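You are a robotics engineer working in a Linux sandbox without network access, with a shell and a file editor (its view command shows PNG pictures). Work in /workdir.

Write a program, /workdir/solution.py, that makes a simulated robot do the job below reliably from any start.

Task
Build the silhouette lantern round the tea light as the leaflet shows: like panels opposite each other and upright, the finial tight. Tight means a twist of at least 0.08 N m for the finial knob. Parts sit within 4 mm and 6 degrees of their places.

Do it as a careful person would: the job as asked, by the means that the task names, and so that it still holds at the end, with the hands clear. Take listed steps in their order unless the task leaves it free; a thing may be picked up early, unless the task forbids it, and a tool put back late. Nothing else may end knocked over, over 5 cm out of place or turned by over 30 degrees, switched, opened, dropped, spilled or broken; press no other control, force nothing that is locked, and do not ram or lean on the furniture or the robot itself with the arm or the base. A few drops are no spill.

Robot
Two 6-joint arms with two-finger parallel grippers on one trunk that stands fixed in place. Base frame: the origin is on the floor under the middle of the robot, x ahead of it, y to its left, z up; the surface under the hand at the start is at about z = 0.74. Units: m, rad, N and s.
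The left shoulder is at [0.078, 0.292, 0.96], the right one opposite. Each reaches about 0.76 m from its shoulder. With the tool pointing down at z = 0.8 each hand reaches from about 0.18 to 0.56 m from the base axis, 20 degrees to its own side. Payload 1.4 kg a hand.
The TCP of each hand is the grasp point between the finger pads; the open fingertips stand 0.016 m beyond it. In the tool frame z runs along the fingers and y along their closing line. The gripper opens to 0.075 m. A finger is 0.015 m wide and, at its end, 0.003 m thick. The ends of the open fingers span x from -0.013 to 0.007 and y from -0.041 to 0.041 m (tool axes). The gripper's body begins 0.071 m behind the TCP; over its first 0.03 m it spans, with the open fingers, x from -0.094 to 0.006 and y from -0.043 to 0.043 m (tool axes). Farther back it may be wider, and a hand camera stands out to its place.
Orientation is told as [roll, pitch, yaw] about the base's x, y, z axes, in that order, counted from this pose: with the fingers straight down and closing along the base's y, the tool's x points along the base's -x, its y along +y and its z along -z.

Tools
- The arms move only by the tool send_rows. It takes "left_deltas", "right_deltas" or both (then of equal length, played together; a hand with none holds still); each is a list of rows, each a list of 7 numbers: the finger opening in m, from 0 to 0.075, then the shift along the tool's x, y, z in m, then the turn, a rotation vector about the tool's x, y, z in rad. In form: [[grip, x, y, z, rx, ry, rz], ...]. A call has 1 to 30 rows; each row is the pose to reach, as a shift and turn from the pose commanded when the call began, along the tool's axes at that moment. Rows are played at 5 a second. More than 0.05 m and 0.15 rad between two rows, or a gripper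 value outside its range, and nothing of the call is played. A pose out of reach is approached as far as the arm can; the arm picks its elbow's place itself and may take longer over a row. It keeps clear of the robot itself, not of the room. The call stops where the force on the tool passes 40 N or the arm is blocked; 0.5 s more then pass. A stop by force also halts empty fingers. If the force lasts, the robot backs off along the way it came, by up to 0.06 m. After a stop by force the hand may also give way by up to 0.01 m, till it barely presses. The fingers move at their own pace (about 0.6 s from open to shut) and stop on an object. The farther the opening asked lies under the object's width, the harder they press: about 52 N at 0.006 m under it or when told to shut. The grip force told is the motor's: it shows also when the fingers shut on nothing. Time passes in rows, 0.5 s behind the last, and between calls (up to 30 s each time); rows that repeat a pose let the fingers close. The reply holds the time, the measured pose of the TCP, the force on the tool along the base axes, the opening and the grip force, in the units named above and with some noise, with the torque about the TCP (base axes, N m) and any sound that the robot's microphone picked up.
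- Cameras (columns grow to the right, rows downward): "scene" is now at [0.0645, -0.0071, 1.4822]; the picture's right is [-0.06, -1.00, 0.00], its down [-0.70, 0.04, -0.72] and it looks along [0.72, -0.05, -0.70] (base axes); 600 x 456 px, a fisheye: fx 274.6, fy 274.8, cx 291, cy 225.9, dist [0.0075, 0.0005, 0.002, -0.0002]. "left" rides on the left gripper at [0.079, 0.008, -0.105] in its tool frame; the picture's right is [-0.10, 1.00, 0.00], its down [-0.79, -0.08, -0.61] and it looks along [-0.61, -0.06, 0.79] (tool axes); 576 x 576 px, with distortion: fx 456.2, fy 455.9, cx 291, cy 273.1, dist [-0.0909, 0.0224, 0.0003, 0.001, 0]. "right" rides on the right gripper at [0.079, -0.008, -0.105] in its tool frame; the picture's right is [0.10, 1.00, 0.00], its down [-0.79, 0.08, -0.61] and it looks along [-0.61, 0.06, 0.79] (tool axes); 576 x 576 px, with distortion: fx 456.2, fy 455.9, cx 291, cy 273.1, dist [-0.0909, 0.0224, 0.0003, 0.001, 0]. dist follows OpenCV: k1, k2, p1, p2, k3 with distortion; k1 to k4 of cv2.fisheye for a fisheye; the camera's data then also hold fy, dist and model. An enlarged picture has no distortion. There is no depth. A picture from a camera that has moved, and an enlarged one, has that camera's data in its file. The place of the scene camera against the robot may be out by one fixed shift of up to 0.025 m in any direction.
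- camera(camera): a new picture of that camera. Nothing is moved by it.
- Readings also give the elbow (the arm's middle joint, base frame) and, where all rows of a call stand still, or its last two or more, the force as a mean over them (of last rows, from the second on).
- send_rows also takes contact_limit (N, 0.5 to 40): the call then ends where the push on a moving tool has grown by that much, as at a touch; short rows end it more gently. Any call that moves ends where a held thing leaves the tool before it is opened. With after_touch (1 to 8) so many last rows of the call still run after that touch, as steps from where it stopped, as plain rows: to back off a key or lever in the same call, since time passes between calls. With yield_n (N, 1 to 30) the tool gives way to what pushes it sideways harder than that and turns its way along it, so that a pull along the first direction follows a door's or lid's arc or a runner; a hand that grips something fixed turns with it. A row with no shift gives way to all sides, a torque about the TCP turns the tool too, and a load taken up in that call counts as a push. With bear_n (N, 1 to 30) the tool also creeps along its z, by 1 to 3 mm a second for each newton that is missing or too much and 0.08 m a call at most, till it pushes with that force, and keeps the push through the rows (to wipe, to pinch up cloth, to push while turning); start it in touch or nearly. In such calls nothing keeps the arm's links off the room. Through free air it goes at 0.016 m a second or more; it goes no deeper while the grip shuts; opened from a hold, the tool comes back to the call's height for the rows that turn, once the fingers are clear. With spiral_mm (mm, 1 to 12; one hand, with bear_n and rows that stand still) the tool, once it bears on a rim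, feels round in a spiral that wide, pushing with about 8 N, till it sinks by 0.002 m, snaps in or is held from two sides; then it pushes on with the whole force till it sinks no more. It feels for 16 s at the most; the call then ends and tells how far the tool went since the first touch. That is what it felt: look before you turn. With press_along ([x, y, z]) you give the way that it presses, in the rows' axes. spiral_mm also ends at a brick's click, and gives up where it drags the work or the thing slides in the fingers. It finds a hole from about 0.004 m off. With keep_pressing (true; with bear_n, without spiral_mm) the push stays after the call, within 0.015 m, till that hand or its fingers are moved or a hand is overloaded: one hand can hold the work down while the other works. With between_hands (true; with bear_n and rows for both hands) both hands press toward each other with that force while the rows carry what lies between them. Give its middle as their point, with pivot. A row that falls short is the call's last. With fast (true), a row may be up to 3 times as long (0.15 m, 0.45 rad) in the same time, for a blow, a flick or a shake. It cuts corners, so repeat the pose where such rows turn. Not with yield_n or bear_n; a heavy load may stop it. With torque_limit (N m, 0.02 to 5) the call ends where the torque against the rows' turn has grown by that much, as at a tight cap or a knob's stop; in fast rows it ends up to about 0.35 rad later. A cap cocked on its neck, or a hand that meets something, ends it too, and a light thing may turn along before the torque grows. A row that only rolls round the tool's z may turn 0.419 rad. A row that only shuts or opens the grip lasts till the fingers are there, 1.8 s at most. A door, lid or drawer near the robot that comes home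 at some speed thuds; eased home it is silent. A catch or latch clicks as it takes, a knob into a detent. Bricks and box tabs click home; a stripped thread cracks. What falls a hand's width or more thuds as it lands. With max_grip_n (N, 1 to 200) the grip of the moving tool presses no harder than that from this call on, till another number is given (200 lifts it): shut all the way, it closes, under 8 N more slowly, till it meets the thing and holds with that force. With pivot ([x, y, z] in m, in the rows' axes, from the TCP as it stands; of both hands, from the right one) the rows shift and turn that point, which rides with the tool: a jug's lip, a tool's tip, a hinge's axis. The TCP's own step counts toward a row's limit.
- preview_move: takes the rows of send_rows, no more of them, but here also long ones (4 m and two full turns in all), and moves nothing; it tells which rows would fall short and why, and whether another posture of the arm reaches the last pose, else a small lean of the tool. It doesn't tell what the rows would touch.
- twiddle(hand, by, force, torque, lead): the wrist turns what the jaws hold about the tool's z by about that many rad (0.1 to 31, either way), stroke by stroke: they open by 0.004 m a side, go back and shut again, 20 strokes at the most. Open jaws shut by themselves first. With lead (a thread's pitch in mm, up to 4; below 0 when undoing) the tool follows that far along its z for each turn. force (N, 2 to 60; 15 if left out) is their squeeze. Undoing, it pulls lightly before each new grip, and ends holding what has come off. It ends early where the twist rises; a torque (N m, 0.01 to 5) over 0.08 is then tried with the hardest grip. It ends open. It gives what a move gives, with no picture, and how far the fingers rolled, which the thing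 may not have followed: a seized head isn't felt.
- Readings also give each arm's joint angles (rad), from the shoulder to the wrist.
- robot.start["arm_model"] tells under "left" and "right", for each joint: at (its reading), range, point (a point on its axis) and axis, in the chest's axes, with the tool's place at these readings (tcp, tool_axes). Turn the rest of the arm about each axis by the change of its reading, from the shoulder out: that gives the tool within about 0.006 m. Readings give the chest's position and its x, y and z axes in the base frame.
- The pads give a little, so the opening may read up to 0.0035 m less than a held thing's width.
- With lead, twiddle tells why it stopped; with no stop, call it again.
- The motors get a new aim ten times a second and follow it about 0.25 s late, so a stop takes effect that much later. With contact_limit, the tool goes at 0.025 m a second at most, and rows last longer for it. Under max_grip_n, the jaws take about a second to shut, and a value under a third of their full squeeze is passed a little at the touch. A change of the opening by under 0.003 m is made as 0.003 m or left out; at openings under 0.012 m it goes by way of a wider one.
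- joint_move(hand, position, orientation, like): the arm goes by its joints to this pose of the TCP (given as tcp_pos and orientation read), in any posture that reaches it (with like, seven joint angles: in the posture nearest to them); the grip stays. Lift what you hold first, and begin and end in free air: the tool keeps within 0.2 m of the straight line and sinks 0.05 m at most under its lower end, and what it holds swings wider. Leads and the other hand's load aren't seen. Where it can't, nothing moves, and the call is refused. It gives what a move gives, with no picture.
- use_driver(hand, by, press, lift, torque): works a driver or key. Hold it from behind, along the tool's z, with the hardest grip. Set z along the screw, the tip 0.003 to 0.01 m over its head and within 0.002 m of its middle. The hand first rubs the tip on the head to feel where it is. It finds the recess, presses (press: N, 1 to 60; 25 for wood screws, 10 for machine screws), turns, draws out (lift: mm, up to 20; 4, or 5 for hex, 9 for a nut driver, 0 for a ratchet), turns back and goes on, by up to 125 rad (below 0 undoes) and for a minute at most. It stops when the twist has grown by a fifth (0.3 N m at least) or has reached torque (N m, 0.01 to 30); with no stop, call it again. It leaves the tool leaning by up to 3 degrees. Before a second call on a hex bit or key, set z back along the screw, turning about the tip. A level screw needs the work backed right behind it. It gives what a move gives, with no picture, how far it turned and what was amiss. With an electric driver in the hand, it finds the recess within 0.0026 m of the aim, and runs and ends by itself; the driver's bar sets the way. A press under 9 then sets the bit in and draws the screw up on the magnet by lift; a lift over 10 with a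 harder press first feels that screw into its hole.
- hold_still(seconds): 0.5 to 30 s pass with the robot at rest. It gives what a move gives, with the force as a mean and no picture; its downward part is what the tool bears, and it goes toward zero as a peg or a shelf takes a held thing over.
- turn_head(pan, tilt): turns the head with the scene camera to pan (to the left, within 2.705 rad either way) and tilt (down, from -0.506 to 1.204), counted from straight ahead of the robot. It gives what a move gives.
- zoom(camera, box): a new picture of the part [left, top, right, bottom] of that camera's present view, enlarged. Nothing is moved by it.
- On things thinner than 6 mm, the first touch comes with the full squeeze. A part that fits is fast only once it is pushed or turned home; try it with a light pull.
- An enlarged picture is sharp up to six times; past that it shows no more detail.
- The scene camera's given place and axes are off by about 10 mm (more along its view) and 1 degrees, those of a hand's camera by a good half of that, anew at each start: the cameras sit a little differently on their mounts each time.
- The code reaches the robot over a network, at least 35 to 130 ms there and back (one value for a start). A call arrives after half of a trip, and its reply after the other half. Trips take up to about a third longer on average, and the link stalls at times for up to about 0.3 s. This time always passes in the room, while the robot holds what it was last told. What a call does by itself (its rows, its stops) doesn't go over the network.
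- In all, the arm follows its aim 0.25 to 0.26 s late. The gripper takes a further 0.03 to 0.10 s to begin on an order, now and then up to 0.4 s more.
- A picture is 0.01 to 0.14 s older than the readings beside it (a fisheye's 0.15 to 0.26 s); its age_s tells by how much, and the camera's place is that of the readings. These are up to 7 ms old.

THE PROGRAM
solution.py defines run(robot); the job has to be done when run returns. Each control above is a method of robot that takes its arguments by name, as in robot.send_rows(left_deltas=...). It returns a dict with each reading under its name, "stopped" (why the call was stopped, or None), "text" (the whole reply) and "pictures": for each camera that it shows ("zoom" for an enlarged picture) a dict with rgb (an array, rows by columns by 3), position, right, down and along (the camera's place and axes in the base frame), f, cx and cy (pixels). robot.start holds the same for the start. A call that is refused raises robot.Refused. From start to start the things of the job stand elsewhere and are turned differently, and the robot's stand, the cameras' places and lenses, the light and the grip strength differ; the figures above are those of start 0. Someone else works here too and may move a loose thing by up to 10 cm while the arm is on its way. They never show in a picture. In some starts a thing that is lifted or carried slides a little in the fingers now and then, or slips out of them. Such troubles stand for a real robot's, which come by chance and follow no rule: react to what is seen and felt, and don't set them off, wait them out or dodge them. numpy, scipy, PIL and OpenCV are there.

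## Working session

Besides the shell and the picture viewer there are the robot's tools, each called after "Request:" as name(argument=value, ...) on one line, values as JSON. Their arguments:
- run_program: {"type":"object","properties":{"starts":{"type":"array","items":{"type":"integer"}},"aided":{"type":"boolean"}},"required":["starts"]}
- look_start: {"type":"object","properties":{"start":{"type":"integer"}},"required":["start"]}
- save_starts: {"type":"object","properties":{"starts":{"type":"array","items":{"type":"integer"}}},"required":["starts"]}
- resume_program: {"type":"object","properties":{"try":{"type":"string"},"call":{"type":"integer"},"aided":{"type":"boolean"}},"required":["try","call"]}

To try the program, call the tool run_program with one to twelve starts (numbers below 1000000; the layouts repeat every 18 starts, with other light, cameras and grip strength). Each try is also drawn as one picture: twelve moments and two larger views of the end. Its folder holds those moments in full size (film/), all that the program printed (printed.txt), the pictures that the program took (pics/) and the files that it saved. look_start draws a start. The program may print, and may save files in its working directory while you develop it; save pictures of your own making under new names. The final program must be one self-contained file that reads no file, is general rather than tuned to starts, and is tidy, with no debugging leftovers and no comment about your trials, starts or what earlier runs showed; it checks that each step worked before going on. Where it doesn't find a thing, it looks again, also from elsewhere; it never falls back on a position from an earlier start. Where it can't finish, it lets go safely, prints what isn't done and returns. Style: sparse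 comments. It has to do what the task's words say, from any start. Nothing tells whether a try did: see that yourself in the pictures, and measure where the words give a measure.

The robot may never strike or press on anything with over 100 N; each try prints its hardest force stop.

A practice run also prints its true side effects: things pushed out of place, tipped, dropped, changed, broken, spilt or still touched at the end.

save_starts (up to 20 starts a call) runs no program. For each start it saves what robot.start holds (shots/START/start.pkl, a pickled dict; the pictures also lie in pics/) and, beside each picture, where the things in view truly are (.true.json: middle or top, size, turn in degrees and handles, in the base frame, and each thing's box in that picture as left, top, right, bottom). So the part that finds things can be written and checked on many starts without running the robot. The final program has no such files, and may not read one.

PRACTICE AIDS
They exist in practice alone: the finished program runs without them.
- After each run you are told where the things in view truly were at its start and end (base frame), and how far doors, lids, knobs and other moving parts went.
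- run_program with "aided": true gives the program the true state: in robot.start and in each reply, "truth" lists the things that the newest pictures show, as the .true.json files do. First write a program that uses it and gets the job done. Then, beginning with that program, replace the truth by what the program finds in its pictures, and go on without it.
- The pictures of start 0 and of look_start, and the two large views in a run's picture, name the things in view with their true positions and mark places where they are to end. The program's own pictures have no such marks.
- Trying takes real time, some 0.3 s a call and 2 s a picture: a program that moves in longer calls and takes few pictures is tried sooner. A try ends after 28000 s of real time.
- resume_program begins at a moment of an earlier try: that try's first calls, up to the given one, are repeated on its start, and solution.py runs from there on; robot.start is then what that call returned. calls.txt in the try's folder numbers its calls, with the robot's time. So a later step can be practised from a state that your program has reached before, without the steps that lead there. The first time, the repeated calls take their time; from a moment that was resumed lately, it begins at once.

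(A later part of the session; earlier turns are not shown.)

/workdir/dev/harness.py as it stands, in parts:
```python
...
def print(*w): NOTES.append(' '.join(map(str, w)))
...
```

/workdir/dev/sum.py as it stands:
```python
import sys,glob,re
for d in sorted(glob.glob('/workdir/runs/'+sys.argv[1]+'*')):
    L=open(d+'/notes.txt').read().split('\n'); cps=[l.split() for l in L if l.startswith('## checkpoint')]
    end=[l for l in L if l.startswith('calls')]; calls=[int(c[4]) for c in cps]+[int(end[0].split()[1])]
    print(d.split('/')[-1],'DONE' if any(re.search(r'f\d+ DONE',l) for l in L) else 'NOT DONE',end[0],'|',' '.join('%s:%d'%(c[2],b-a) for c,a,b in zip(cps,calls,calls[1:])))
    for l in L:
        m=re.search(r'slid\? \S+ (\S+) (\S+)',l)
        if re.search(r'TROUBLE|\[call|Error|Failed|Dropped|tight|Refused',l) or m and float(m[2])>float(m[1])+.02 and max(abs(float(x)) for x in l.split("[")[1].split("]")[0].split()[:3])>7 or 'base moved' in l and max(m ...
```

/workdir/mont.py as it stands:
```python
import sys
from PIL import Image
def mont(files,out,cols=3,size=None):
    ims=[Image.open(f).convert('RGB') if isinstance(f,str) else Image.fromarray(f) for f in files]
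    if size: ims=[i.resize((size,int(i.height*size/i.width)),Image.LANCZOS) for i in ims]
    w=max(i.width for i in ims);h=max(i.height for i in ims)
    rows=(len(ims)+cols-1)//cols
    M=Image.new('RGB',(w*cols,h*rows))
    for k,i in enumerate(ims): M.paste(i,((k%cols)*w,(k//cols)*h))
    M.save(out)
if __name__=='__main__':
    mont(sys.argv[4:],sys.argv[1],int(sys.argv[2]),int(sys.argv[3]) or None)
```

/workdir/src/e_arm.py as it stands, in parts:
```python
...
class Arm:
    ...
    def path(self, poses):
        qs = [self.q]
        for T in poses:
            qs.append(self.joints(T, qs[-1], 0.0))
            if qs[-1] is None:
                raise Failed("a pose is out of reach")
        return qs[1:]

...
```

Request:
run_program(starts=[68,71,73,74,75,76,77,80,81,82])

```text
start 68: the program ran to its end; ended at 1092 s after 603 calls; force stops 0; side effects: none; picture: runs/027_start68/film.png
truly, at the start (base frame, m): battery tea light middle [0.258, 0.208, 0.766], turned -112.0 degrees; corner post middle [0.427, 0.248, 0.803], turned -90.0 degrees; corner post middle [0.427, 0.203, 0.803], turned -90.0 degrees; corner post middle [0.427, 0.158, 0.803], turned -90.0 degrees; corner post middle [0.427, 0.113, 0.803], turned -90.0 degrees; fir tree panel middle [0.455, -0.17, 0.792], turned -90.0 degrees; butterfly panel middle [0.455, -0.27, 0.792], turned -90.0 degrees; fir tree panel middle [0.365, -0.27, 0.792], turned -90.0 degrees; butterfly panel middle [0.365, -0.17, 0.792], turned -90.0 degrees; lantern roof middle [0.267, -0.21, 0.776], turned -90.0 degrees; finial knob middle [0.385, 0.178, 0.764], turned -88.0 degrees; lantern base middle [0.372, -0.02, 0.765], turned -90.0 degrees; green job board middle [0.342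, -0.02, 0.756], turned -90.0 degrees; lantern leaflet middle [0.64, -0.038, 0.873], turned -93.0 degrees
truly, at the end (base frame, m): battery tea light middle [0.372, -0.019, 0.792], turned -37.0 degrees; corner post middle [0.408, -0.056, 0.809], turned 0.0 degrees; corner post middle [0.408, 0.016, 0.809], turned 179.0 degrees; corner post middle [0.336, -0.056, 0.809], turned -90.0 degrees; corner post middle [0.336, 0.016, 0.809], turned 0.0 degrees; fir tree panel middle [0.408, -0.02, 0.818], turned -91.0 degrees; fir tree panel middle [0.336, -0.02, 0.818], turned -90.0 degrees; butterfly panel middle [0.372, -0.056, 0.818], turned 180.0 degrees; lantern roof middle [0.371, -0.02, 0.883], turned 180.0 degrees; finial knob middle [0.371, -0.02, 0.92], turned -107.0 degrees; pendant box middle [0.372, -0.71, 0.749], turned -86.0 degrees; wax tin middle [0.462, -0.71, 0.748], turned -90.0 degrees
 601 f343 DONE 1081.6

start 71: the program ran to its end; ended at 1154 s after 642 calls; force stops 0; side effects: none; picture: runs/027_start71/film.png
truly, at the start (base frame, m): battery tea light middle [0.279, 0.329, 0.766], turned 41.0 degrees; corner post middle [0.427, 0.298, 0.803], turned -90.0 degrees; corner post middle [0.427, 0.253, 0.803], turned -90.0 degrees; corner post middle [0.427, 0.208, 0.803], turned -90.0 degrees; corner post middle [0.427, 0.163, 0.803], turned -90.0 degrees; fir tree panel middle [0.455, -0.12, 0.792], turned -90.0 degrees; butterfly panel middle [0.455, -0.22, 0.792], turned -90.0 degrees; fir tree panel middle [0.365, -0.22, 0.792], turned -90.0 degrees; butterfly panel middle [0.365, -0.12, 0.792], turned -90.0 degrees; lantern roof middle [0.291, -0.186, 0.776], turned 87.0 degrees; finial knob middle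 [0.232, 0.023, 0.764], turned 174.0 degrees; pendant box middle [0.372, -0.66, 0.749], turned -86.0 degrees; wax tin middle [0.462, -0.66, 0.748], turned -90.0 degrees
truly, at the end (base frame, m): battery tea light middle [0.372, 0.03, 0.792], turned 11.0 degrees; corner post middle [0.408, -0.006, 0.809], turned 180.0 degrees; corner post middle [0.408, 0.066, 0.809], turned 179.0 degrees; corner post middle [0.336, -0.006, 0.809], turned 90.0 degrees; corner post middle [0.336, 0.066, 0.809], turned 180.0 degrees; fir tree panel middle [0.336, 0.031, 0.818], turned -91.0 degrees; butterfly panel middle [0.371, -0.006, 0.818], turned 179.0 degrees; lantern roof middle [0.372, 0.029, 0.883], turned 90.0 degrees; finial knob middle [0.372, 0.029, 0.92], turned -116.0 degrees; pendant box middle [0.372, -0.66, 0.749], turned -86.0 degrees; wax tin middle [0.462, -0.66, 0.748], turned -90.0 degrees
 640 f383 DONE 1143.3

start 73: the program ran to its end; ended at 1148 s after 640 calls; force stops 0; side effects: none; picture: runs/027_start73/film.png
truly, at the start (base frame, m): battery tea light middle [0.335, 0.122, 0.766], turned 175.0 degrees; corner post middle [0.477, 0.298, 0.803], turned -90.0 degrees; corner post middle [0.477, 0.253, 0.803], turned -90.0 degrees; corner post middle [0.477, 0.208, 0.803], turned -90.0 degrees; corner post middle [0.477, 0.163, 0.803], turned -90.0 degrees; fir tree panel middle [0.505, -0.12, 0.792], turned -90.0 degrees; butterfly panel middle [0.505, -0.22, 0.792], turned -90.0 degrees; fir tree panel middle [0.415, -0.22, 0.792], turned -90.0 degrees; butterfly panel middle [0.415, -0.12, 0.792], turned -90.0 degrees; lantern roof middle [0.316, -0.115, 0.776], turned 6.0 degrees; finial knob middle [0.283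, 0.01, 0.764], turned 174.0 degrees; pendant box middle [0.422, -0.66, 0.749], turned -86.0 degrees; wax tin middle [0.512, -0.66, 0.748], turned -90.0 degrees
truly, at the end (base frame, m): corner post middle [0.458, -0.006, 0.809], turned -1.0 degrees; corner post middle [0.458, 0.066, 0.809], turned 179.0 degrees; corner post middle [0.385, -0.006, 0.809], turned 89.0 degrees; corner post middle [0.386, 0.067, 0.809], turned -1.0 degrees; fir tree panel middle [0.386, 0.031, 0.818], turned -91.0 degrees; butterfly panel middle [0.421, -0.006, 0.818], turned 179.0 degrees; lantern roof middle [0.422, 0.03, 0.883], turned -1.0 degrees; finial knob middle [0.422, 0.03, 0.92], turned -132.0 degrees; pendant box middle [0.422, -0.66, 0.749], turned -86.0 degrees; wax tin middle [0.512, -0.66, 0.748], turned -90.0 degrees
 638 f383 DONE 1138.4

start 74: the program ran to its end; ended at 972 s after 547 calls; force stops 0; side effects: none; picture: runs/027_start74/film.png
truly, at the start (base frame, m): battery tea light middle [0.358, 0.041, 0.766], turned -167.0 degrees; corner post middle [0.527, 0.297, 0.803], turned -90.0 degrees; corner post middle [0.527, 0.252, 0.803], turned -90.0 degrees; corner post middle [0.527, 0.207, 0.803], turned -90.0 degrees; corner post middle [0.527, 0.162, 0.803], turned -90.0 degrees; fir tree panel middle [0.555, -0.12, 0.792], turned -90.0 degrees; butterfly panel middle [0.555, -0.22, 0.792], turned -90.0 degrees; fir tree panel middle [0.465, -0.22, 0.792], turned -90.0 degrees; butterfly panel middle [0.465, -0.12, 0.792], turned -90.0 degrees; lantern roof middle [0.376, -0.211, 0.776], turned 66.0 degrees; finial knob middle [0.487, 0.244, 0.764], turned -68.0 degrees; pendant box middle [0.472, -0.66, 0.749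], turned -86.0 degrees
truly, at the end (base frame, m): corner post middle [0.508, -0.006, 0.809], turned -90.0 degrees; corner post middle [0.508, 0.066, 0.809], turned 0.0 degrees; corner post middle [0.436, -0.006, 0.809], turned -180.0 degrees; corner post middle [0.436, 0.066, 0.809], turned 90.0 degrees; fir tree panel middle [0.508, 0.03, 0.818], turned -89.0 degrees; fir tree panel middle [0.436, 0.03, 0.818], turned -91.0 degrees; butterfly panel middle [0.472, -0.006, 0.818], turned -180.0 degrees; lantern roof middle [0.455, -0.091, 0.783], turned 89.0 degrees; finial knob middle [0.487, 0.244, 0.764], turned -68.0 degrees; pendant box middle [0.472, -0.66, 0.749], turned -86.0 degrees
 545 f311 GIVE UP the roof isn't where it was

start 75: the program ran to its end; ended at 1184 s after 637 calls; force stops 0; side effects: none; picture: runs/027_start75/film.png
truly, at the start (base frame, m): battery tea light middle [0.337, 0.4, 0.766], turned -70.0 degrees; corner post middle [0.427, 0.348, 0.803], turned -90.0 degrees; corner post middle [0.427, 0.303, 0.803], turned -90.0 degrees; corner post middle [0.427, 0.258, 0.803], turned -90.0 degrees; corner post middle [0.427, 0.213, 0.803], turned -90.0 degrees; fir tree panel middle [0.455, -0.07, 0.792], turned -90.0 degrees; butterfly panel middle [0.455, -0.17, 0.792], turned -90.0 degrees; fir tree panel middle [0.365, -0.17, 0.792], turned -90.0 degrees; butterfly panel middle [0.365, -0.07, 0.792], turned -90.0 degrees; lantern roof middle [0.28, -0.055, 0.776], turned -179.0 degrees; finial knob middle [0.263, 0.059, 0.764], turned -65.0 degrees; lantern base middle [0.372, 0.08, 0.765], turned -90.0 degrees; green job board middle [0.342, 0.08, 0.756], turned -90.0 degrees; pendant box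 middle [0.372, -0.61, 0.749], turned -86.0 degrees; wax tin middle [0.462, -0.61, 0.748], turned -90.0 degrees; lantern leaflet middle [0.638, 0.052, 0.873], turned -99.0 degrees
truly, at the end (base frame, m): battery tea light middle [0.372, 0.081, 0.792], turned -100.0 degrees; corner post middle [0.408, 0.044, 0.809], turned 180.0 degrees; corner post middle [0.408, 0.116, 0.809], turned 180.0 degrees; corner post middle [0.336, 0.044, 0.809], turned 89.0 degrees; corner post middle [0.336, 0.116, 0.809], turned 180.0 degrees; fir tree panel middle [0.336, 0.08, 0.818], turned -90.0 degrees; butterfly panel middle [0.371, 0.044, 0.818], turned 180.0 degrees; lantern roof middle [0.372, 0.079, 0.883], turned -90.0 degrees; finial knob middle [0.372, 0.079, 0.92], turned -40.0 degrees; pendant box middle [0.372, -0.61, 0.749], turned -86.0 degrees; wax tin middle [0.462, -0.61, 0.748], turned -90.0 degrees; green job board middle [0.342, 0.08, 0.756], turned -90.0 degrees; lantern base middle [0.372, 0.08, 0.765], turned -90.0 degrees
 635 f367 DONE 1172.2

start 76: the program ran to its end; ended at 995 s after 592 calls; force stops 0; side effects: none; picture: runs/027_start76/film.png
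truly, at the start (base frame, m): battery tea light middle [0.338, 0.155, 0.766], turned -35.0 degrees; corner post middle [0.427, 0.197, 0.803], turned -90.0 degrees; corner post middle [0.427, 0.152, 0.803], turned -90.0 degrees; corner post middle [0.427, 0.107, 0.803], turned -90.0 degrees; corner post middle [0.427, 0.062, 0.803], turned -90.0 degrees; fir tree panel middle [0.455, -0.22, 0.792], turned -90.0 degrees; butterfly panel middle [0.455, -0.32, 0.792], turned -90.0 degrees; fir tree panel middle [0.365, -0.32, 0.792], turned -90.0 degrees; butterfly panel middle [0.365, -0.22, 0.792], turned -90.0 degrees; lantern roof middle [0.267, -0.26, 0.776], turned -90.0 degrees; finial knob middle [0.284, 0.192, 0.764], turned -103.0 degrees; lantern base middle [0.372, -0.07, 0.765], turned -90.0 degrees; green job board middle [0.342, -0.07, 0.756], turned -90.0 degrees; lantern leaflet middle [0.644, -0.128, 0.873], turned -87.0 degrees
truly, at the end (base frame, m): battery tea light middle [0.371, -0.069, 0.792], turned 99.0 degrees; corner post middle [0.408, -0.106, 0.809], turned -1.0 degrees; corner post middle [0.408, -0.034, 0.809], turned 0.0 degrees; corner post middle [0.336, -0.106, 0.809], turned 179.0 degrees; corner post middle [0.336, -0.034, 0.809], turned 180.0 degrees; fir tree panel middle [0.336, -0.07, 0.818], turned 90.0 degrees; lantern roof middle [0.371, -0.07, 0.883], turned 180.0 degrees; finial knob middle [0.371, -0.07, 0.925], turned -128.0 degrees; pendant box middle [0.372, -0.76, 0.749], turned -86.0 degrees
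 590 f315 GIVE UP a pose is out of reach

start 77: the program ran to its end; ended at 1221 s after 660 calls; force stops 0; side effects: none; picture: runs/027_start77/film.png
truly, at the start (base frame, m): battery tea light middle [0.37, 0.314, 0.766], turned 94.0 degrees; corner post middle [0.427, 0.347, 0.803], turned -90.0 degrees; corner post middle [0.427, 0.302, 0.803], turned -90.0 degrees; corner post middle [0.427, 0.257, 0.803], turned -90.0 degrees; corner post middle [0.427, 0.212, 0.803], turned -90.0 degrees; fir tree panel middle [0.455, -0.07, 0.792], turned -90.0 degrees; butterfly panel middle [0.455, -0.17, 0.792], turned -90.0 degrees; fir tree panel middle [0.365, -0.17, 0.792], turned -90.0 degrees; butterfly panel middle [0.365, -0.07, 0.792], turned -90.0 degrees; lantern roof middle [0.276, -0.182, 0.776], turned -73.0 degrees; finial knob middle [0.248, 0.173, 0.764], turned -66.0 degrees; lantern base middle [0.372, 0.08, 0.765], turned -90.0 degrees; green job board middle [0.342, 0.08, 0.756], turned -90.0 degrees; pendant box middle [0.372, -0.61, 0.749], turned -86.0 degrees; wax tin middle [0.462, -0.61, 0.748], turned -90.0 degrees; lantern leaflet middle [0.638, 0.132, 0.873], turned -98.0 degrees
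truly, at the end (base frame, m): battery tea light middle [0.372, 0.079, 0.792], turned 4.0 degrees; corner post middle [0.408, 0.044, 0.809], turned 90.0 degrees; corner post middle [0.408, 0.116, 0.809], turned 180.0 degrees; corner post middle [0.336, 0.044, 0.809], turned 89.0 degrees; corner post middle [0.336, 0.116, 0.809], turned 180.0 degrees; fir tree panel middle [0.407, 0.079, 0.818], turned -90.0 degrees; fir tree panel middle [0.336, 0.08, 0.818], turned -91.0 degrees; butterfly panel middle [0.371, 0.044, 0.818], turned 180.0 degrees; lantern roof middle [0.371, 0.079, 0.883], turned 180.0 degrees; finial knob middle [0.371, 0.079, 0.92], turned -11.0 degrees; pendant box middle [0.372, -0.61, 0.749], turned -86.0 degrees; wax tin middle [0.462, -0.61, 0.748], turned -90.0 degrees; green job board middle [0.342, 0.08, 0.756], turned -90.0 degrees; lantern base middle [0.372, 0.08, 0.765], turned -90.0 degrees
 658 f401 DONE 1209.4

start 80: the program ran to its end; ended at 1072 s after 607 calls; force stops 0; side effects: none; picture: runs/027_start80/film.png
truly, at the start (base frame, m): battery tea light middle [0.336, 0.246, 0.766], turned 131.0 degrees; corner post middle [0.427, 0.248, 0.803], turned -90.0 degrees; corner post middle [0.427, 0.203, 0.803], turned -90.0 degrees; corner post middle [0.427, 0.158, 0.803], turned -90.0 degrees; corner post middle [0.427, 0.113, 0.803], turned -90.0 degrees; fir tree panel middle [0.455, -0.17, 0.792], turned -90.0 degrees; butterfly panel middle [0.455, -0.27, 0.792], turned -90.0 degrees; fir tree panel middle [0.365, -0.27, 0.792], turned -90.0 degrees; butterfly panel middle [0.365, -0.17, 0.792], turned -90.0 degrees; lantern roof middle [0.267, -0.21, 0.776], turned -90.0 degrees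; finial knob middle [0.241, -0.024, 0.764], turned -84.0 degrees; lantern base middle [0.372, -0.02, 0.765], turned -90.0 degrees; green job board middle [0.342, -0.02, 0.756], turned -90.0 degrees; lantern leaflet middle [0.635, -0.052, 0.873], turned -96.0 degrees
truly, at the end (base frame, m): battery tea light middle [0.372, -0.02, 0.792], turned 85.0 degrees; corner post middle [0.408, -0.056, 0.809], turned 0.0 degrees; corner post middle [0.408, 0.016, 0.809], turned 180.0 degrees; corner post middle [0.336, -0.056, 0.809], turned -91.0 degrees; corner post middle [0.336, 0.016, 0.809], turned -90.0 degrees; fir tree panel middle [0.336, -0.02, 0.818], turned -90.0 degrees; lantern roof middle [0.372, -0.021, 0.884], turned -180.0 degrees; finial knob middle [0.372, -0.021, 0.92], turned -15.0 degrees; pendant box middle [0.372, -0.71, 0.749], turned -86.0 degrees; wax tin middle [0.462, -0.71, 0.748], turned -90.0 degrees
 605 f357 DONE 1061.5

start 81: the program ran to its end; ended at 1121 s after 630 calls; force stops 0; side effects: none; picture: runs/027_start81/film.png
truly, at the start (base frame, m): battery tea light middle [0.277, 0.203, 0.766], turned -79.0 degrees; corner post middle [0.427, 0.297, 0.803], turned -90.0 degrees; corner post middle [0.427, 0.252, 0.803], turned -90.0 degrees; corner post middle [0.427, 0.207, 0.803], turned -90.0 degrees; corner post middle [0.427, 0.162, 0.803], turned -90.0 degrees; fir tree panel middle [0.455, -0.12, 0.792], turned -90.0 degrees; butterfly panel middle [0.455, -0.22, 0.792], turned -90.0 degrees; fir tree panel middle [0.365, -0.22, 0.792], turned -90.0 degrees; butterfly panel middle [0.365, -0.12, 0.792], turned -90.0 degrees; lantern roof middle [0.269, -0.174, 0.776], turned 165.0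 degrees; finial knob middle [0.311, 0.129, 0.764], turned -39.0 degrees; pendant box middle [0.372, -0.66, 0.749], turned -86.0 degrees; wax tin middle [0.462, -0.66, 0.748], turned -90.0 degrees
truly, at the end (base frame, m): corner post middle [0.408, -0.006, 0.809], turned 179.0 degrees; corner post middle [0.408, 0.066, 0.809], turned 179.0 degrees; corner post middle [0.336, -0.006, 0.809], turned 89.0 degrees; corner post middle [0.336, 0.066, 0.809], turned -91.0 degrees; fir tree panel middle [0.336, 0.031, 0.818], turned -91.0 degrees; butterfly panel middle [0.371, -0.006, 0.818], turned 180.0 degrees; lantern roof middle [0.372, 0.03, 0.883], turned 180.0 degrees; finial knob middle [0.372, 0.03, 0.92], turned 2.0 degrees; pendant box middle [0.372, -0.66, 0.749], turned -86.0 degrees; wax tin middle [0.462, -0.66, 0.748], turned -90.0 degrees
 628 f369 DONE 1109.9

start 82: the program ran to its end; ended at 1214 s after 651 calls; force stops 0; side effects: none; picture: runs/027_start82/film.png
truly, at the start (base frame, m): battery tea light middle [0.339, 0.11, 0.766], turned -162.0 degrees; corner post middle [0.527, 0.198, 0.803], turned -90.0 degrees; corner post middle [0.527, 0.153, 0.803], turned -90.0 degrees; corner post middle [0.527, 0.108, 0.803], turned -90.0 degrees; corner post middle [0.527, 0.063, 0.803], turned -90.0 degrees; fir tree panel middle [0.555, -0.22, 0.792], turned -90.0 degrees; butterfly panel middle [0.555, -0.32, 0.792], turned -90.0 degrees; fir tree panel middle [0.465, -0.32, 0.792], turned -90.0 degrees; butterfly panel middle [0.465, -0.22, 0.792], turned -90.0 degrees; lantern roof middle [0.392, -0.297, 0.776], turned 95.0 degrees; finial knob middle [0.58, 0.245, 0.764], turned -133.0 degrees; pendant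 box middle [0.472, -0.76, 0.749], turned -86.0 degrees
truly, at the end (base frame, m): corner post middle [0.507, -0.105, 0.809], turned -91.0 degrees; corner post middle [0.507, -0.033, 0.809], turned -90.0 degrees; corner post middle [0.435, -0.105, 0.809], turned 179.0 degrees; corner post middle [0.435, -0.033, 0.809], turned -91.0 degrees; fir tree panel middle [0.435, -0.069, 0.818], turned 89.0 degrees; butterfly panel middle [0.47, -0.105, 0.818], turned 179.0 degrees; lantern roof middle [0.472, -0.07, 0.883], turned 180.0 degrees; finial knob middle [0.472, -0.07, 0.92], turned -138.0 degrees
 649 f401 DONE 1204.4
```

```bash
cd /workdir && python3 dev/sum.py 027 | cut -c1-200; echo; sed -n '/checkpoint 9 /,$p' runs/027_start74/notes.txt | cut -c1-180 | head -50; echo; sed -n '/checkpoint 10 /,$p' runs/027_start76/notes.txt | cut -c1-180 | head -50
```

```text
027_start68 DONE calls 603 cpu 255 fits 343 | 0:30 1:50 2:30 3:31 4:31 5:43 6:40 7:39 8:41 9:33 10:173
     592 f331 tight [0.   0.   0.22 0.33] 0.05
027_start71 DONE calls 642 cpu 267 fits 383 | 0:24 1:31 2:31 3:38 4:32 5:45 6:67 7:39 8:40 9:48 10:184
     631 f371 tight [0.   0.   0.22 0.25] 0.08
027_start73 DONE calls 640 cpu 268 fits 383 | 0:27 1:60 2:33 3:32 4:33 5:51 6:56 7:44 8:35 9:27 10:180
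     629 f371 tight [0.   0.   0.09 0.08 0.07 0.38 0.27] 0.06
027_start74 NOT DONE calls 547 cpu 291 fits 311 | 0:25 1:38 2:35 3:33 4:33 5:60 6:50 7:49 8:73 9:23 9+:14 9++:16 9+++:15 9++++:15 9+++++:6
       [call 467 send_rows] stopped in row 14 (right hand): the held thing left the tool; the commanded pose is now the measured one | heard: thud / stopped in row 14 (right hand): the held thing left
     467 f306 TROUBLE the roof has slipped out of the fingers
     484 f307 TROUBLE the roof isn't where it was
     499 f308 TROUBLE the roof isn't where it was
     515 f309 TROUBLE the roof isn't where it was
     530 f310 TROUBLE the roof isn't where it was
     545 f311 TROUBLE the roof isn't where it was
027_start75 DONE calls 637 cpu 259 fits 367 | 0:28 1:45 2:35 3:38 4:31 5:47 6:50 7:47 8:46 9:28 10:180
     626 f355 tight [0.   0.   0.19 0.37] 0.06
027_start76 NOT DONE calls 592 cpu 340 fits 315 | 0:24 1:46 2:16 2+:45 3:51 4:37 5:41 6:48 7:43 8:41 9:32 10:62 10+:10 10++:11 10+++:10 10++++:10 10+++++:3
     135 f68 TROUBLE the post isn't where it was
     535 f315 TROUBLE a pose is out of reach
     549 f315 TROUBLE a pose is out of reach
     559 f315 TROUBLE a pose is out of reach
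     570 f315 TROUBLE a pose is out of reach
     580 f315 TROUBLE a pose is out of reach
     590 f315 TROUBLE a pose is out of reach
027_start77 DONE calls 660 cpu 274 fits 401 | 0:30 1:33 2:32 3:34 4:31 5:47 6:38 7:95 8:43 9:33 10:181
     649 f393 tight [0.   0.   0.19 0.19] 0.07
027_start80 DONE calls 607 cpu 260 fits 357 | 0:35 1:34 2:32 3:30 4:34 5:48 6:39 7:41 8:36 9:28 10:186
     409 f240 slid? strayed 0.53 0.61 [-0.2 -0.4 -7.8] [ 0.   0.1  0.   4.8 -1.   1.1]
     596 f345 tight [0.   0.   0.24 0.47] 0.07
027_start81 DONE calls 630 cpu 260 fits 369 | 0:24 1:41 2:34 3:38 4:35 5:45 6:50 7:47 8:45 9:32 10:177
     619 f361 tight [0.   0.   0.19 0.27 0.4 ] 0.09
027_start82 DONE calls 651 cpu 275 fits 401 | 0:36 1:47 2:31 3:39 4:37 5:55 6:42 7:35 8:41 9:24 10:202
     640 f389 tight [0.   0.   0.07 0.11 0.18 0.27] 0.065

## checkpoint 9 call 458 t 790.2
 461 f306 spot roof 0.85 [  2.9  -2.9   0.2  -0.3 -12.    5. ]
 465 f306 take right -19.0 [-1.1 -0.7  0.8 -2.3  5.   7.3] 0.0268
   [call 467 send_rows] stopped in row 14 (right hand): the held thing left the tool; the commanded pose is now the measured one | heard: thud / stopped in row 14 (right hand): the
 467 f306 TROUBLE the roof has slipped out of the fingers
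 481 f306 base moved 0.43 [0. 0. 0. 0. 0. 0.]
 481 f306 found roof None 0.46 0.0 [ -12.2 -122.1  -26.1   -0.     0.  1608.3]
 481 f306 found finial None 0.59 0.0 [ 15.1 215.  -26.1  -0.    0.   -3.4]
## checkpoint 9+ call 481 t 831.4
 484 f307 spot roof 0.35 [ -2.1  -6.5   0.6  11.7  -4.9 -20.1]
 484 f307 TROUBLE the roof isn't where it was
 495 f307 base moved 0.43 [0. 0. 0. 0. 0. 0.]
 495 f307 found roof None 0.46 0.0 [ -12.  -121.1  -26.1   -0.     0.  1635.1]
 495 f307 found finial None 0.57 0.0 [ 15.  215.  -26.1  -0.    0.   -3.4]
## checkpoint 9++ call 495 t 857.4
 499 f308 spot roof 0.33 [ 0.8  5.7  0.2 -7.8 -4.9 82. ]
 499 f308 TROUBLE the roof isn't where it was
 511 f308 base moved 0.43 [0. 0. 0. 0. 0. 0.]
 511 f308 found roof None 0.46 0.0 [ -12.1 -122.3  -26.1   -0.     0.  1605.9]
 511 f308 found finial None 0.58 0.0 [ 15.  215.  -26.1  -0.    0.   -3.4]
## checkpoint 9+++ call 511 t 886.3
 515 f309 spot roof 0.35 [  1.7   4.6  -0.2  -4.7  -6.9 100.9]
 515 f309 TROUBLE the roof isn't where it was
 526 f309 base moved 0.43 [0. 0. 0. 0. 0. 0.]
 526 f309 found roof None 0.46 0.0 [ -12.4 -119.6  -26.1   -0.     0.    77.6]
 526 f309 found finial None 0.56 0.0 [ 15.  215.  -26.1  -0.    0.   -3.4]
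## checkpoint 9++++ call 526 t 913.9
 530 f310 spot roof 0.37 [-0.5  4.8  1.4 -2.7 -5.3  7.8]
 530 f310 TROUBLE the roof isn't where it was
 541 f310 base moved 0.43 [0. 0. 0. 0. 0. 0.]
 541 f310 found roof None 0.47 0.0 [ -12.5 -120.8  -26.1   -0.     0.  1628.8]
 541 f310 found finial None 0.59 0.0 [ 15.1 215.  -26.1  -0.    0.   -3.4]
## checkpoint 9+++++ call 541 t 942.0
 545 f311 spot roof 0.39 [  1.5   0.7   0.4  -1.3 -12.6  46.4]
 545 f311 TROUBLE the roof isn't where it was
 545 f311 GIVE UP the roof isn't where it was
calls 547 cpu 291 fits 311

## checkpoint 10 call 486 t 836.6
 489 f280 spot finial 0.88 [-0.47 -0.73 -0.68 -0.26  0.8   0.  ]
 494 f280 take left 20.0 [-0.1 -0.3 -1.2 -4.1  3.4 -2.8] 0.025
 500 f281 watch 19 0.69 0.92
 511 f295 line up [-0.8 -0.8 -3.5] [ 1.4 -0.8 -0.3] 0.87
 518 f299 line up [ 0.3  2.4 -2.6] [5.9 4.7 5.6] 0.86
 525 f303 line up [-1.   2.8 -2.7] [ 1.6 -8.3  1.9] 0.85
 528 f309 down [ 0.04 -0.06 -0.98] [   -2.4    -1.     82.     -7.8     3.7 -1556.3] 0.84 0.69
 531 f315 turned [ 0.  -0.  -1.3] [   -1.8     0.7    81.4   -10.8     0.4 -1578. ] 0.82 0.71
 535 f315 TROUBLE a pose is out of reach
 548 f315 base moved 0.43 [0. 0. 0. 0. 0. 0.]
## checkpoint 10+ call 548 t 935.1
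 549 f315 TROUBLE a pose is out of reach
 558 f315 base moved 0.43 [0. 0. 0. 0. 0. 0.]
## checkpoint 10++ call 558 t 944.6
 559 f315 TROUBLE a pose is out of reach
 569 f315 base moved 0.43 [0. 0. 0. 0. 0. 0.]
## checkpoint 10+++ call 569 t 956.2
 570 f315 TROUBLE a pose is out of reach
 579 f315 base moved 0.43 [0. 0. 0. 0. 0. 0.]
## checkpoint 10++++ call 579 t 967.1
 580 f315 TROUBLE a pose is out of reach
 589 f315 base moved 0.43 [0. 0. 0. 0. 0. 0.]
## checkpoint 10+++++ call 589 t 977.6
 590 f315 TROUBLE a pose is out of reach
 590 f315 GIVE UP a pose is out of reach
calls 592 cpu 340 fits 315
```

```bash
cd /workdir && ls runs/027_start74/ runs/027_start74/film | head -40; python3 -c "
from PIL import Image
im=Image.open('runs/027_start74/pano481.png') if __import__('os').path.exists('runs/027_start74/pano481.png') else None
print(im and im.size)
"
```

```text
runs/027_start74/:
calls.txt
film
film.png
log.pkl
notes.txt
pano12.png
pano481.png
pano495.png
pano511.png
pano526.png
pano541.png
pics
printed.txt
solution.py

runs/027_start74/film:
00_0s.png
01_61s.png
02_110s.png
03_151s.png
04_190s.png
05_244s.png
06_342s.png
07_434s.png
08_540s.png
09_674s.png
10_886s.png
11_972s.png
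(1996, 791)
```

View /workdir/runs/027_start74/pano481.png

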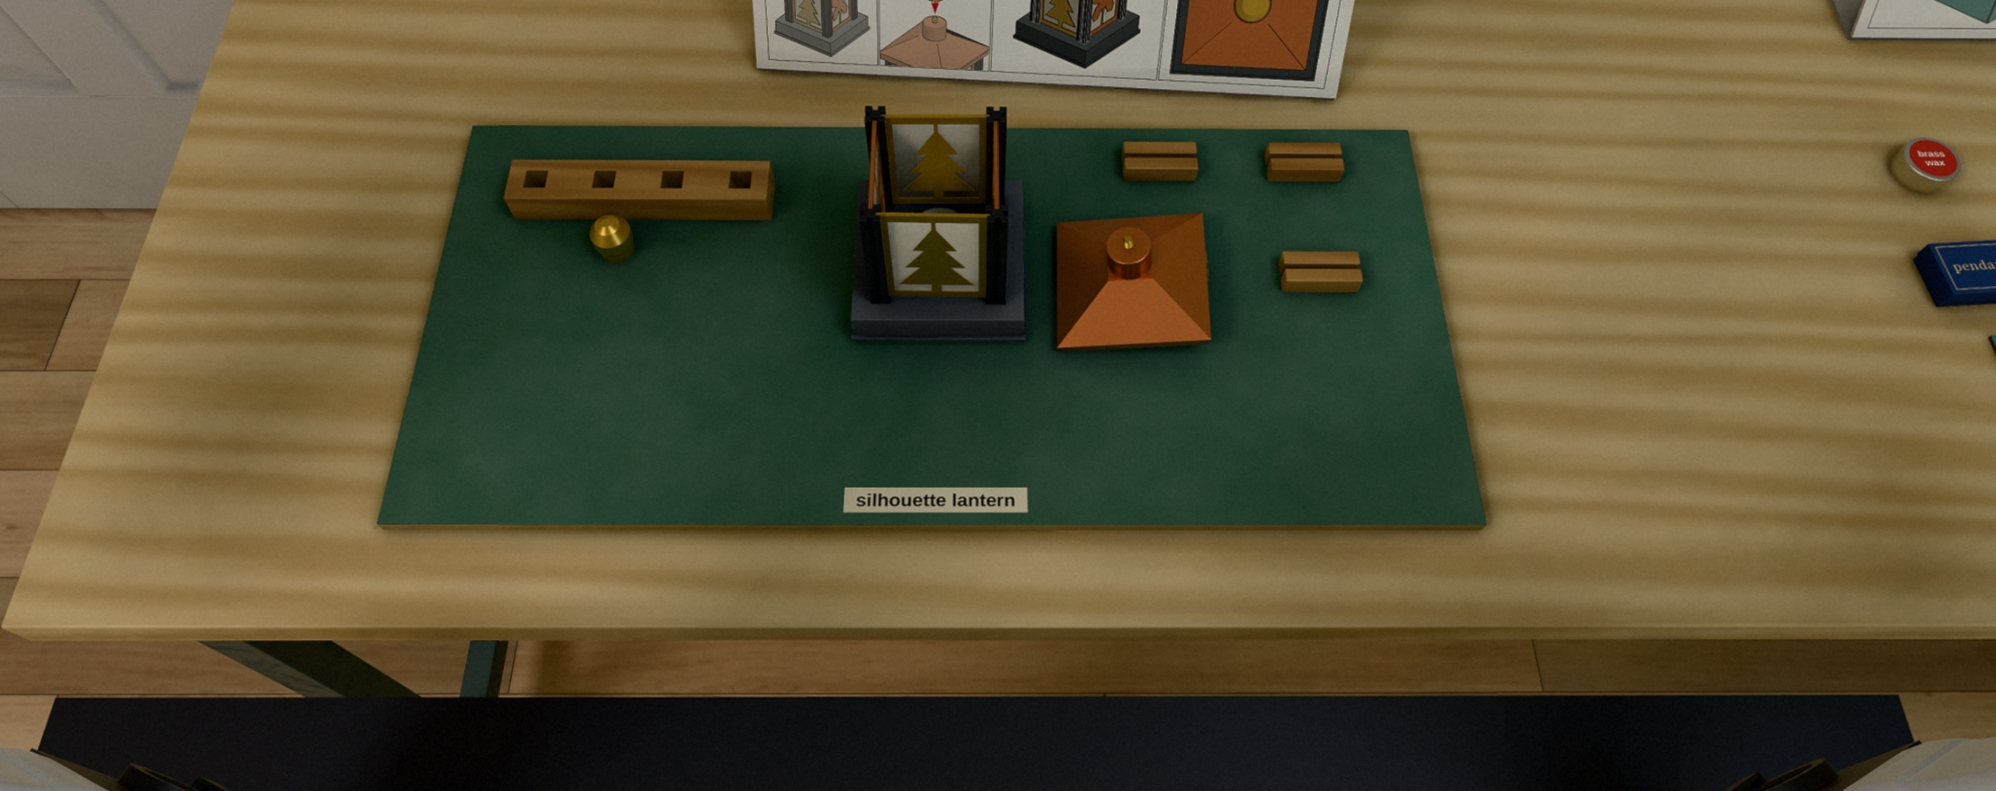

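```bash
cd /workdir && cat build.sh && ls dev && cat dev/off.py && cat dev/pre*.py dev/harness.py dev/log.py 2>/dev/null | head -150; cat dev/resume.py
```

```text
#!/bin/bash
# ./build.sh            -> final solution.py ; ./build.sh exp.py -> dev build with harness + experiment
cd /workdir
if [ -z "$1" ]; then cat src/*.py > solution.py; else cat src/*.py dev/harness.py "$@" > solution.py; fi
python3 -m py_compile solution.py && wc -l solution.py
ba.py
ba2.py
basefit.py
common.py
ed.py
exp1.py
exp10.py
exp11.py
exp2.py
exp3.py
exp4.py
exp5.py
exp6.py
exp7.py
exp8.py
exp9.py
fake.py
fing.py
fric.py
grip.py
harness.py
kfit.py
kin.py
lash.py
main.py
off.py
pan.py
plans.py
plot.py
resume.py
sum.py
trk.py
import glob, sys, json, os
sys.path.insert(0, '/workdir')
for _f in sorted(glob.glob('/workdir/src/*.py')) + ['/workdir/dev/harness.py']: exec(compile(open(_f).read(), _f, 'exec'))
from mont import mont
from builtins import print
class Run:
    def __init__(s, pat):
        s.dir = sorted(glob.glob('/workdir/runs/' + pat + '*'))[-1]
        s.__dict__.update(pickle.load(open(s.dir + '/log.pkl', 'rb')))
        s.pics = [(json.load(open(f)), f[:-5] + '.png') for f in sorted(glob.glob(s.dir + '/pics/*zoom.json'), key=lambda f: int(os.path.basename(f).split('_')[0]))]
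        metas = [e[2]['pictures']['zoom'] for e in s.log if e[0] == 'zoom']
        s.file = {m['call']: p[1] for m, p in zip(metas[::-1], s.pics[::-1])}; s.meta = {m['call']: m for m in metas}
    def picture(s, call, m=None): return dict(m or s.meta[call], rgb=np.array(Image.open(s.file.get(call) or '%s/%s.png' % (s.dir, call)).convert('RGB')))
    def load(s, b):
        cache = {}
        def loader(m, eye):
            if (m['call'], id(eye)) not in cache: cache[m['call'], id(eye)] = View(s.picture(m['call'], m), eye)
            return cache[m['call'], id(eye)]
        Up.loader = loader; return loads(b)
    def refit(s, i, **o):
        views, bodies, reach, k = s.load(s.fits[i]); m = _fit(views, bodies, reach, **k)
        return views, bodies, m
    def show(s, idx, out='/tmp/a.png', cols=3, size=None, **o):
        ims = []
        for i in idx:
            views, bodies, m = s.refit(i); ims += [overlay(v, m, **o) for v in views]
            print(i, [v.meta['call'] for v in views], [(sname(b), round(b.support, 2)) for b in bodies if b.shares])
        mont(ims, out, cols, size)
def job_at(r, call):
    k = max((v[0], n) for n, v in r.states.items() if v[0] <= call)[1]; job = r.load(r.states[k][1]); n0 = r.states[k][0]
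    off = len(r.log) - 1 - int([l for l in open(r.dir + '/notes.txt') if l.startswith('calls')][0].split()[1])
    for e in r.log[n0 + off:call + off + 1]:
        if 'left_tcp_pos' in e[2]:
            for a in job.arms: a.note(e[2])
    return job
rawfit = _fit


# ================= development harness
import pickle, io, time, base64, zlib, traceback, copy
from PIL import Image, ImageDraw
np.set_printoptions(suppress=True, linewidth=220, precision=2)
LOG = []
FITS = []
class Rec:
    def __init__(s, robot):
        s._r = robot; s.start = robot.start; s.Refused = robot.Refused; s.n = 0; s.truth = robot.start.get('truth'); s.truths = []; s.t = 0
        LOG.append(('start', {}, strip(robot.start)))
    def __getattr__(s, name):
        fn = getattr(s._r, name)
        def call(**k):
            r = fn(**k); s.n += 1
            s.t = r.get('time', s.t)
            if r.get('pictures') and 'truth' in r: s.truth = r['truth']; s.truths.append(s.truth)
            for p in r.get('pictures', {}).values(): p['call'] = s.n
            LOG.append((name, k, strip(r)))
            odd = [l for l in r.get('text', '').split('\n') if name not in ('zoom', 'camera') and not l.startswith(('time', 'left_', 'right_', 'chest', 'head pan', 'left joints', 'right joints'))]
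            if odd or r.get('stopped'): print('   [call %d %s] %s | %s' % (s.n, name, r.get('stopped'), ' / '.join(odd)[:400]))
            return r
        return call
def strip(r):
    r = {k: v for k, v in r.items() if k != 'truth'}
    r['pictures'] = {n: {k: v for k, v in p.items() if k != 'rgb'} for n, p in r.get('pictures', {}).items()}
    return r
class Pk(pickle.Pickler):
    def persistent_id(s, o):
        if isinstance(o, type) and globals().get(o.__name__) is o and o.__module__ == Frame.__module__: return ('g', o.__name__)
        if isinstance(o, Rec): return ('robot',)
        if isinstance(o, np.ndarray) and o.ndim == 3 and o.dtype == np.uint8: return ('img', o.shape)
        if isinstance(o, Shape):
            for n, v in globals().items():
                if v is o: return ('g', n)
            if getattr(o, 'made', None): return ('made',) + o.made
        if isinstance(o, View): return ('view', o.meta, o.eye)
class Up(pickle.Unpickler):
    robot = None; loader = None
    def persistent_load(s, p):
        if p[0] == 'g': return globals()[p[1]]
        if p[0] == 'robot': return Up.robot
        if p[0] == 'img': return np.zeros(p[1], np.uint8)
        if p[0] == 'made': return globals()[p[1]](*p[2])
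        if p[0] == 'view': return Up.loader(p[1], p[2]) if Up.loader else None
def dumps(o):
    b = io.BytesIO(); Pk(b).dump(o); return b.getvalue()
def loads(b): return Up(io.BytesIO(b)).load()
def tagged(name):
    fn = globals()[name]
    def make(*a):
        sh = fn(*a); sh.made = (name, a); return sh
    globals()[name] = make
tagged('gripper_shape'); tagged('finger_shape')
_vi = View.__init__
def _view_init(s, picture, eye=None):
    _vi(s, picture, eye); s.meta = {k: v for k, v in picture.items() if k != 'rgb'}
View.__init__ = _view_init
_fit = fit
def sname(b):
    return next((n for n, v in globals().items() if v is b.shape), getattr(b.shape, 'made', ('?',))[0])
def fit(views, bodies, reach, pairs, **k):
    k['pairs'] = pairs
    for b in bodies: b.shares = {}
    if not str(views[0].meta.get('call')).startswith('pano'): FITS.append(dumps((views, bodies, reach, k)))
    return _fit(views, bodies, reach, **k)
def overlay(view, matches, gamma=.6, scale=1):
    im = Image.fromarray((255 * (view.rgb / 255) ** gamma).astype(np.uint8))
    if scale != 1: im = im.resize((int(im.width * scale), int(im.height * scale)), Image.BICUBIC)
    d = ImageDraw.Draw(im)
    for v, body, E, found, normal, weight, span, noise in matches:
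        if v is view:
            uv = v.pixels(apply(body.world(), E[:, :3])); ok = (abs(((uv - found) * normal).sum(1)) < 1.5 * noise) & (weight > .3)
            for (x, y), o in zip((uv + .5) * scale, ok): d.rectangle([x - .5, y - .5, x + .5, y + .5], fill=(0, 255, 255) if o else (255, 0, 0))
    return np.array(im)
STATES = {}
def checkpoint(name, job):
    STATES[name] = (job.robot.n, dumps(job)); print('## checkpoint', name, 'call', job.robot.n, 't', job.robot.t)
def run(robot):
    rec = Rec(robot); Up.robot = REC[0] = rec; t = time.process_time()
    try:
        dev_main(rec)
    except Exception:
        print(traceback.format_exc())
    finally:
        print('calls', rec.n, 'cpu', round(time.process_time() - t), 'fits', len(FITS))
        open('notes.txt', 'w').write('\n'.join(NOTES) + '\n'); import builtins; builtins.print(NOTES[-2:][0][-300:])
        pickle.dump(dict(log=LOG, fits=FITS, states=STATES, follows=FOLLOWS), open('log.pkl', 'wb'))

def truth_pose(t, lift):
    return pose(np.array(t['centre']) - [0, 0, lift], turn(t['yaw'] * DEG * EZ))
def from_truth(job):
    tr = {}
    for t in job.robot.truth: tr.setdefault(t['name'], []).append(t)
    c = np.mean([t['centre'] for t in tr['corner post']], 0) * [1, 1, 0] + [-.055, -.1995, .775] if 'lantern base' not in tr else np.array(tr['lantern base'][0]['centre']) + [0, 0, .01]; z = c - [0, 0, .026]
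    job.base = Frame(pose(c), shape=BASE)
    job.posts = [Part('post', pose(z + [.055, .132 + .045 * k, 0])) for k in range(4)]
    at = [(.083, -.15), (-.007, -.25), (.083, -.25), (-.007, -.15)]; Q = turn(90 * DEG * EZ)
    job.panels = [Part('panel', pose(z + [x, y, 0], Q)) for x, y in at]
    job.holders = [Frame(pose(z + [x, y, 0], Q), shape=HOLDER) for x, y in at]
    job.rack = Frame(pose(z + [.055, .1995, 0]), shape=RACK)
    job.roof = Part('roof', truth_pose(tr['lantern roof'][0], .027))
    job.light = Part('tea light', truth_pose(tr['battery tea light'][0], .017))
    job.finial = Part('finial', truth_pose(tr['finial knob'][0], .015))
    job.leaflet = Frame(pose(z + [.17, 0, -.009], turn(15 * DEG * EY)), shape=Shape([box((0, 100), (-260, 260), (0, 275))]))
    job.board = Frame(pose(z), shape=BOARD); job.light.T = pose(job.light.T[:3, 3]); job.finial.T = pose(job.finial.T[:3, 3])
    job.things = [job.base, Frame(job.base.T, shape=HOLES), job.board, job.rack, job.leaflet, job.roof, job.light, job.finial] + job.posts + job.panels + job.holders
def true_of(robot, name, near):
    return min(((t['centre'], t['yaw'], t['tilt']) for t in robot.truth if t['name'] == name), key=lambda t: np.linalg.norm(t[0] - near), default=None)

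REC = [None]
NOTES = []
def print(*w): NOTES.append(' '.join(map(str, w)))
def note(*w):
    print('%4d' % REC[0].n, 'f%d' % len(FITS), *[round(float(x), 4 if abs(x) < .08 else 2) if isinstance(x, (float, np.floating)) else np.round(x, 1) if isinstance(x, np.ndarray) and np.abs(x).max() > 1 else x for x in w])

def restore(robot):
    n, b = pickle.loads(zlib.decompress(base64.b64decode(STATE))); robot.n = n
    return loads(b)
FOLLOWS = []
_follow = Arm.follow
def _logged_follow(s, path, loads=None):
    before = s.q, s.motors, s.sag, s.drag; done = _follow(s, path, loads)
    FOLLOWS.append((REC[0].n, s.name, loads is not None, np.array(path), *before, s.aim, s.q, s.motors, s.load is not None)); return done
Arm.follow = _logged_follow
import sys,pickle,glob,base64,zlib,os
d=sorted(glob.glob('/workdir/runs/'+sys.argv[1]+'*'))[-1]
S=pickle.load(open(d+'/log.pkl','rb'))['states']
if len(sys.argv)<4: print({k:v[0] for k,v in S.items()}); sys.exit()
open('/tmp/state.py','w').write('STATE = %r\n'%base64.b64encode(zlib.compress(pickle.dumps(S[sys.argv[2]]))))
os.system('/workdir/build.sh /tmp/state.py '+' '.join(sys.argv[3:])); print(os.path.basename(d),'call',S[sys.argv[2]][0])
```

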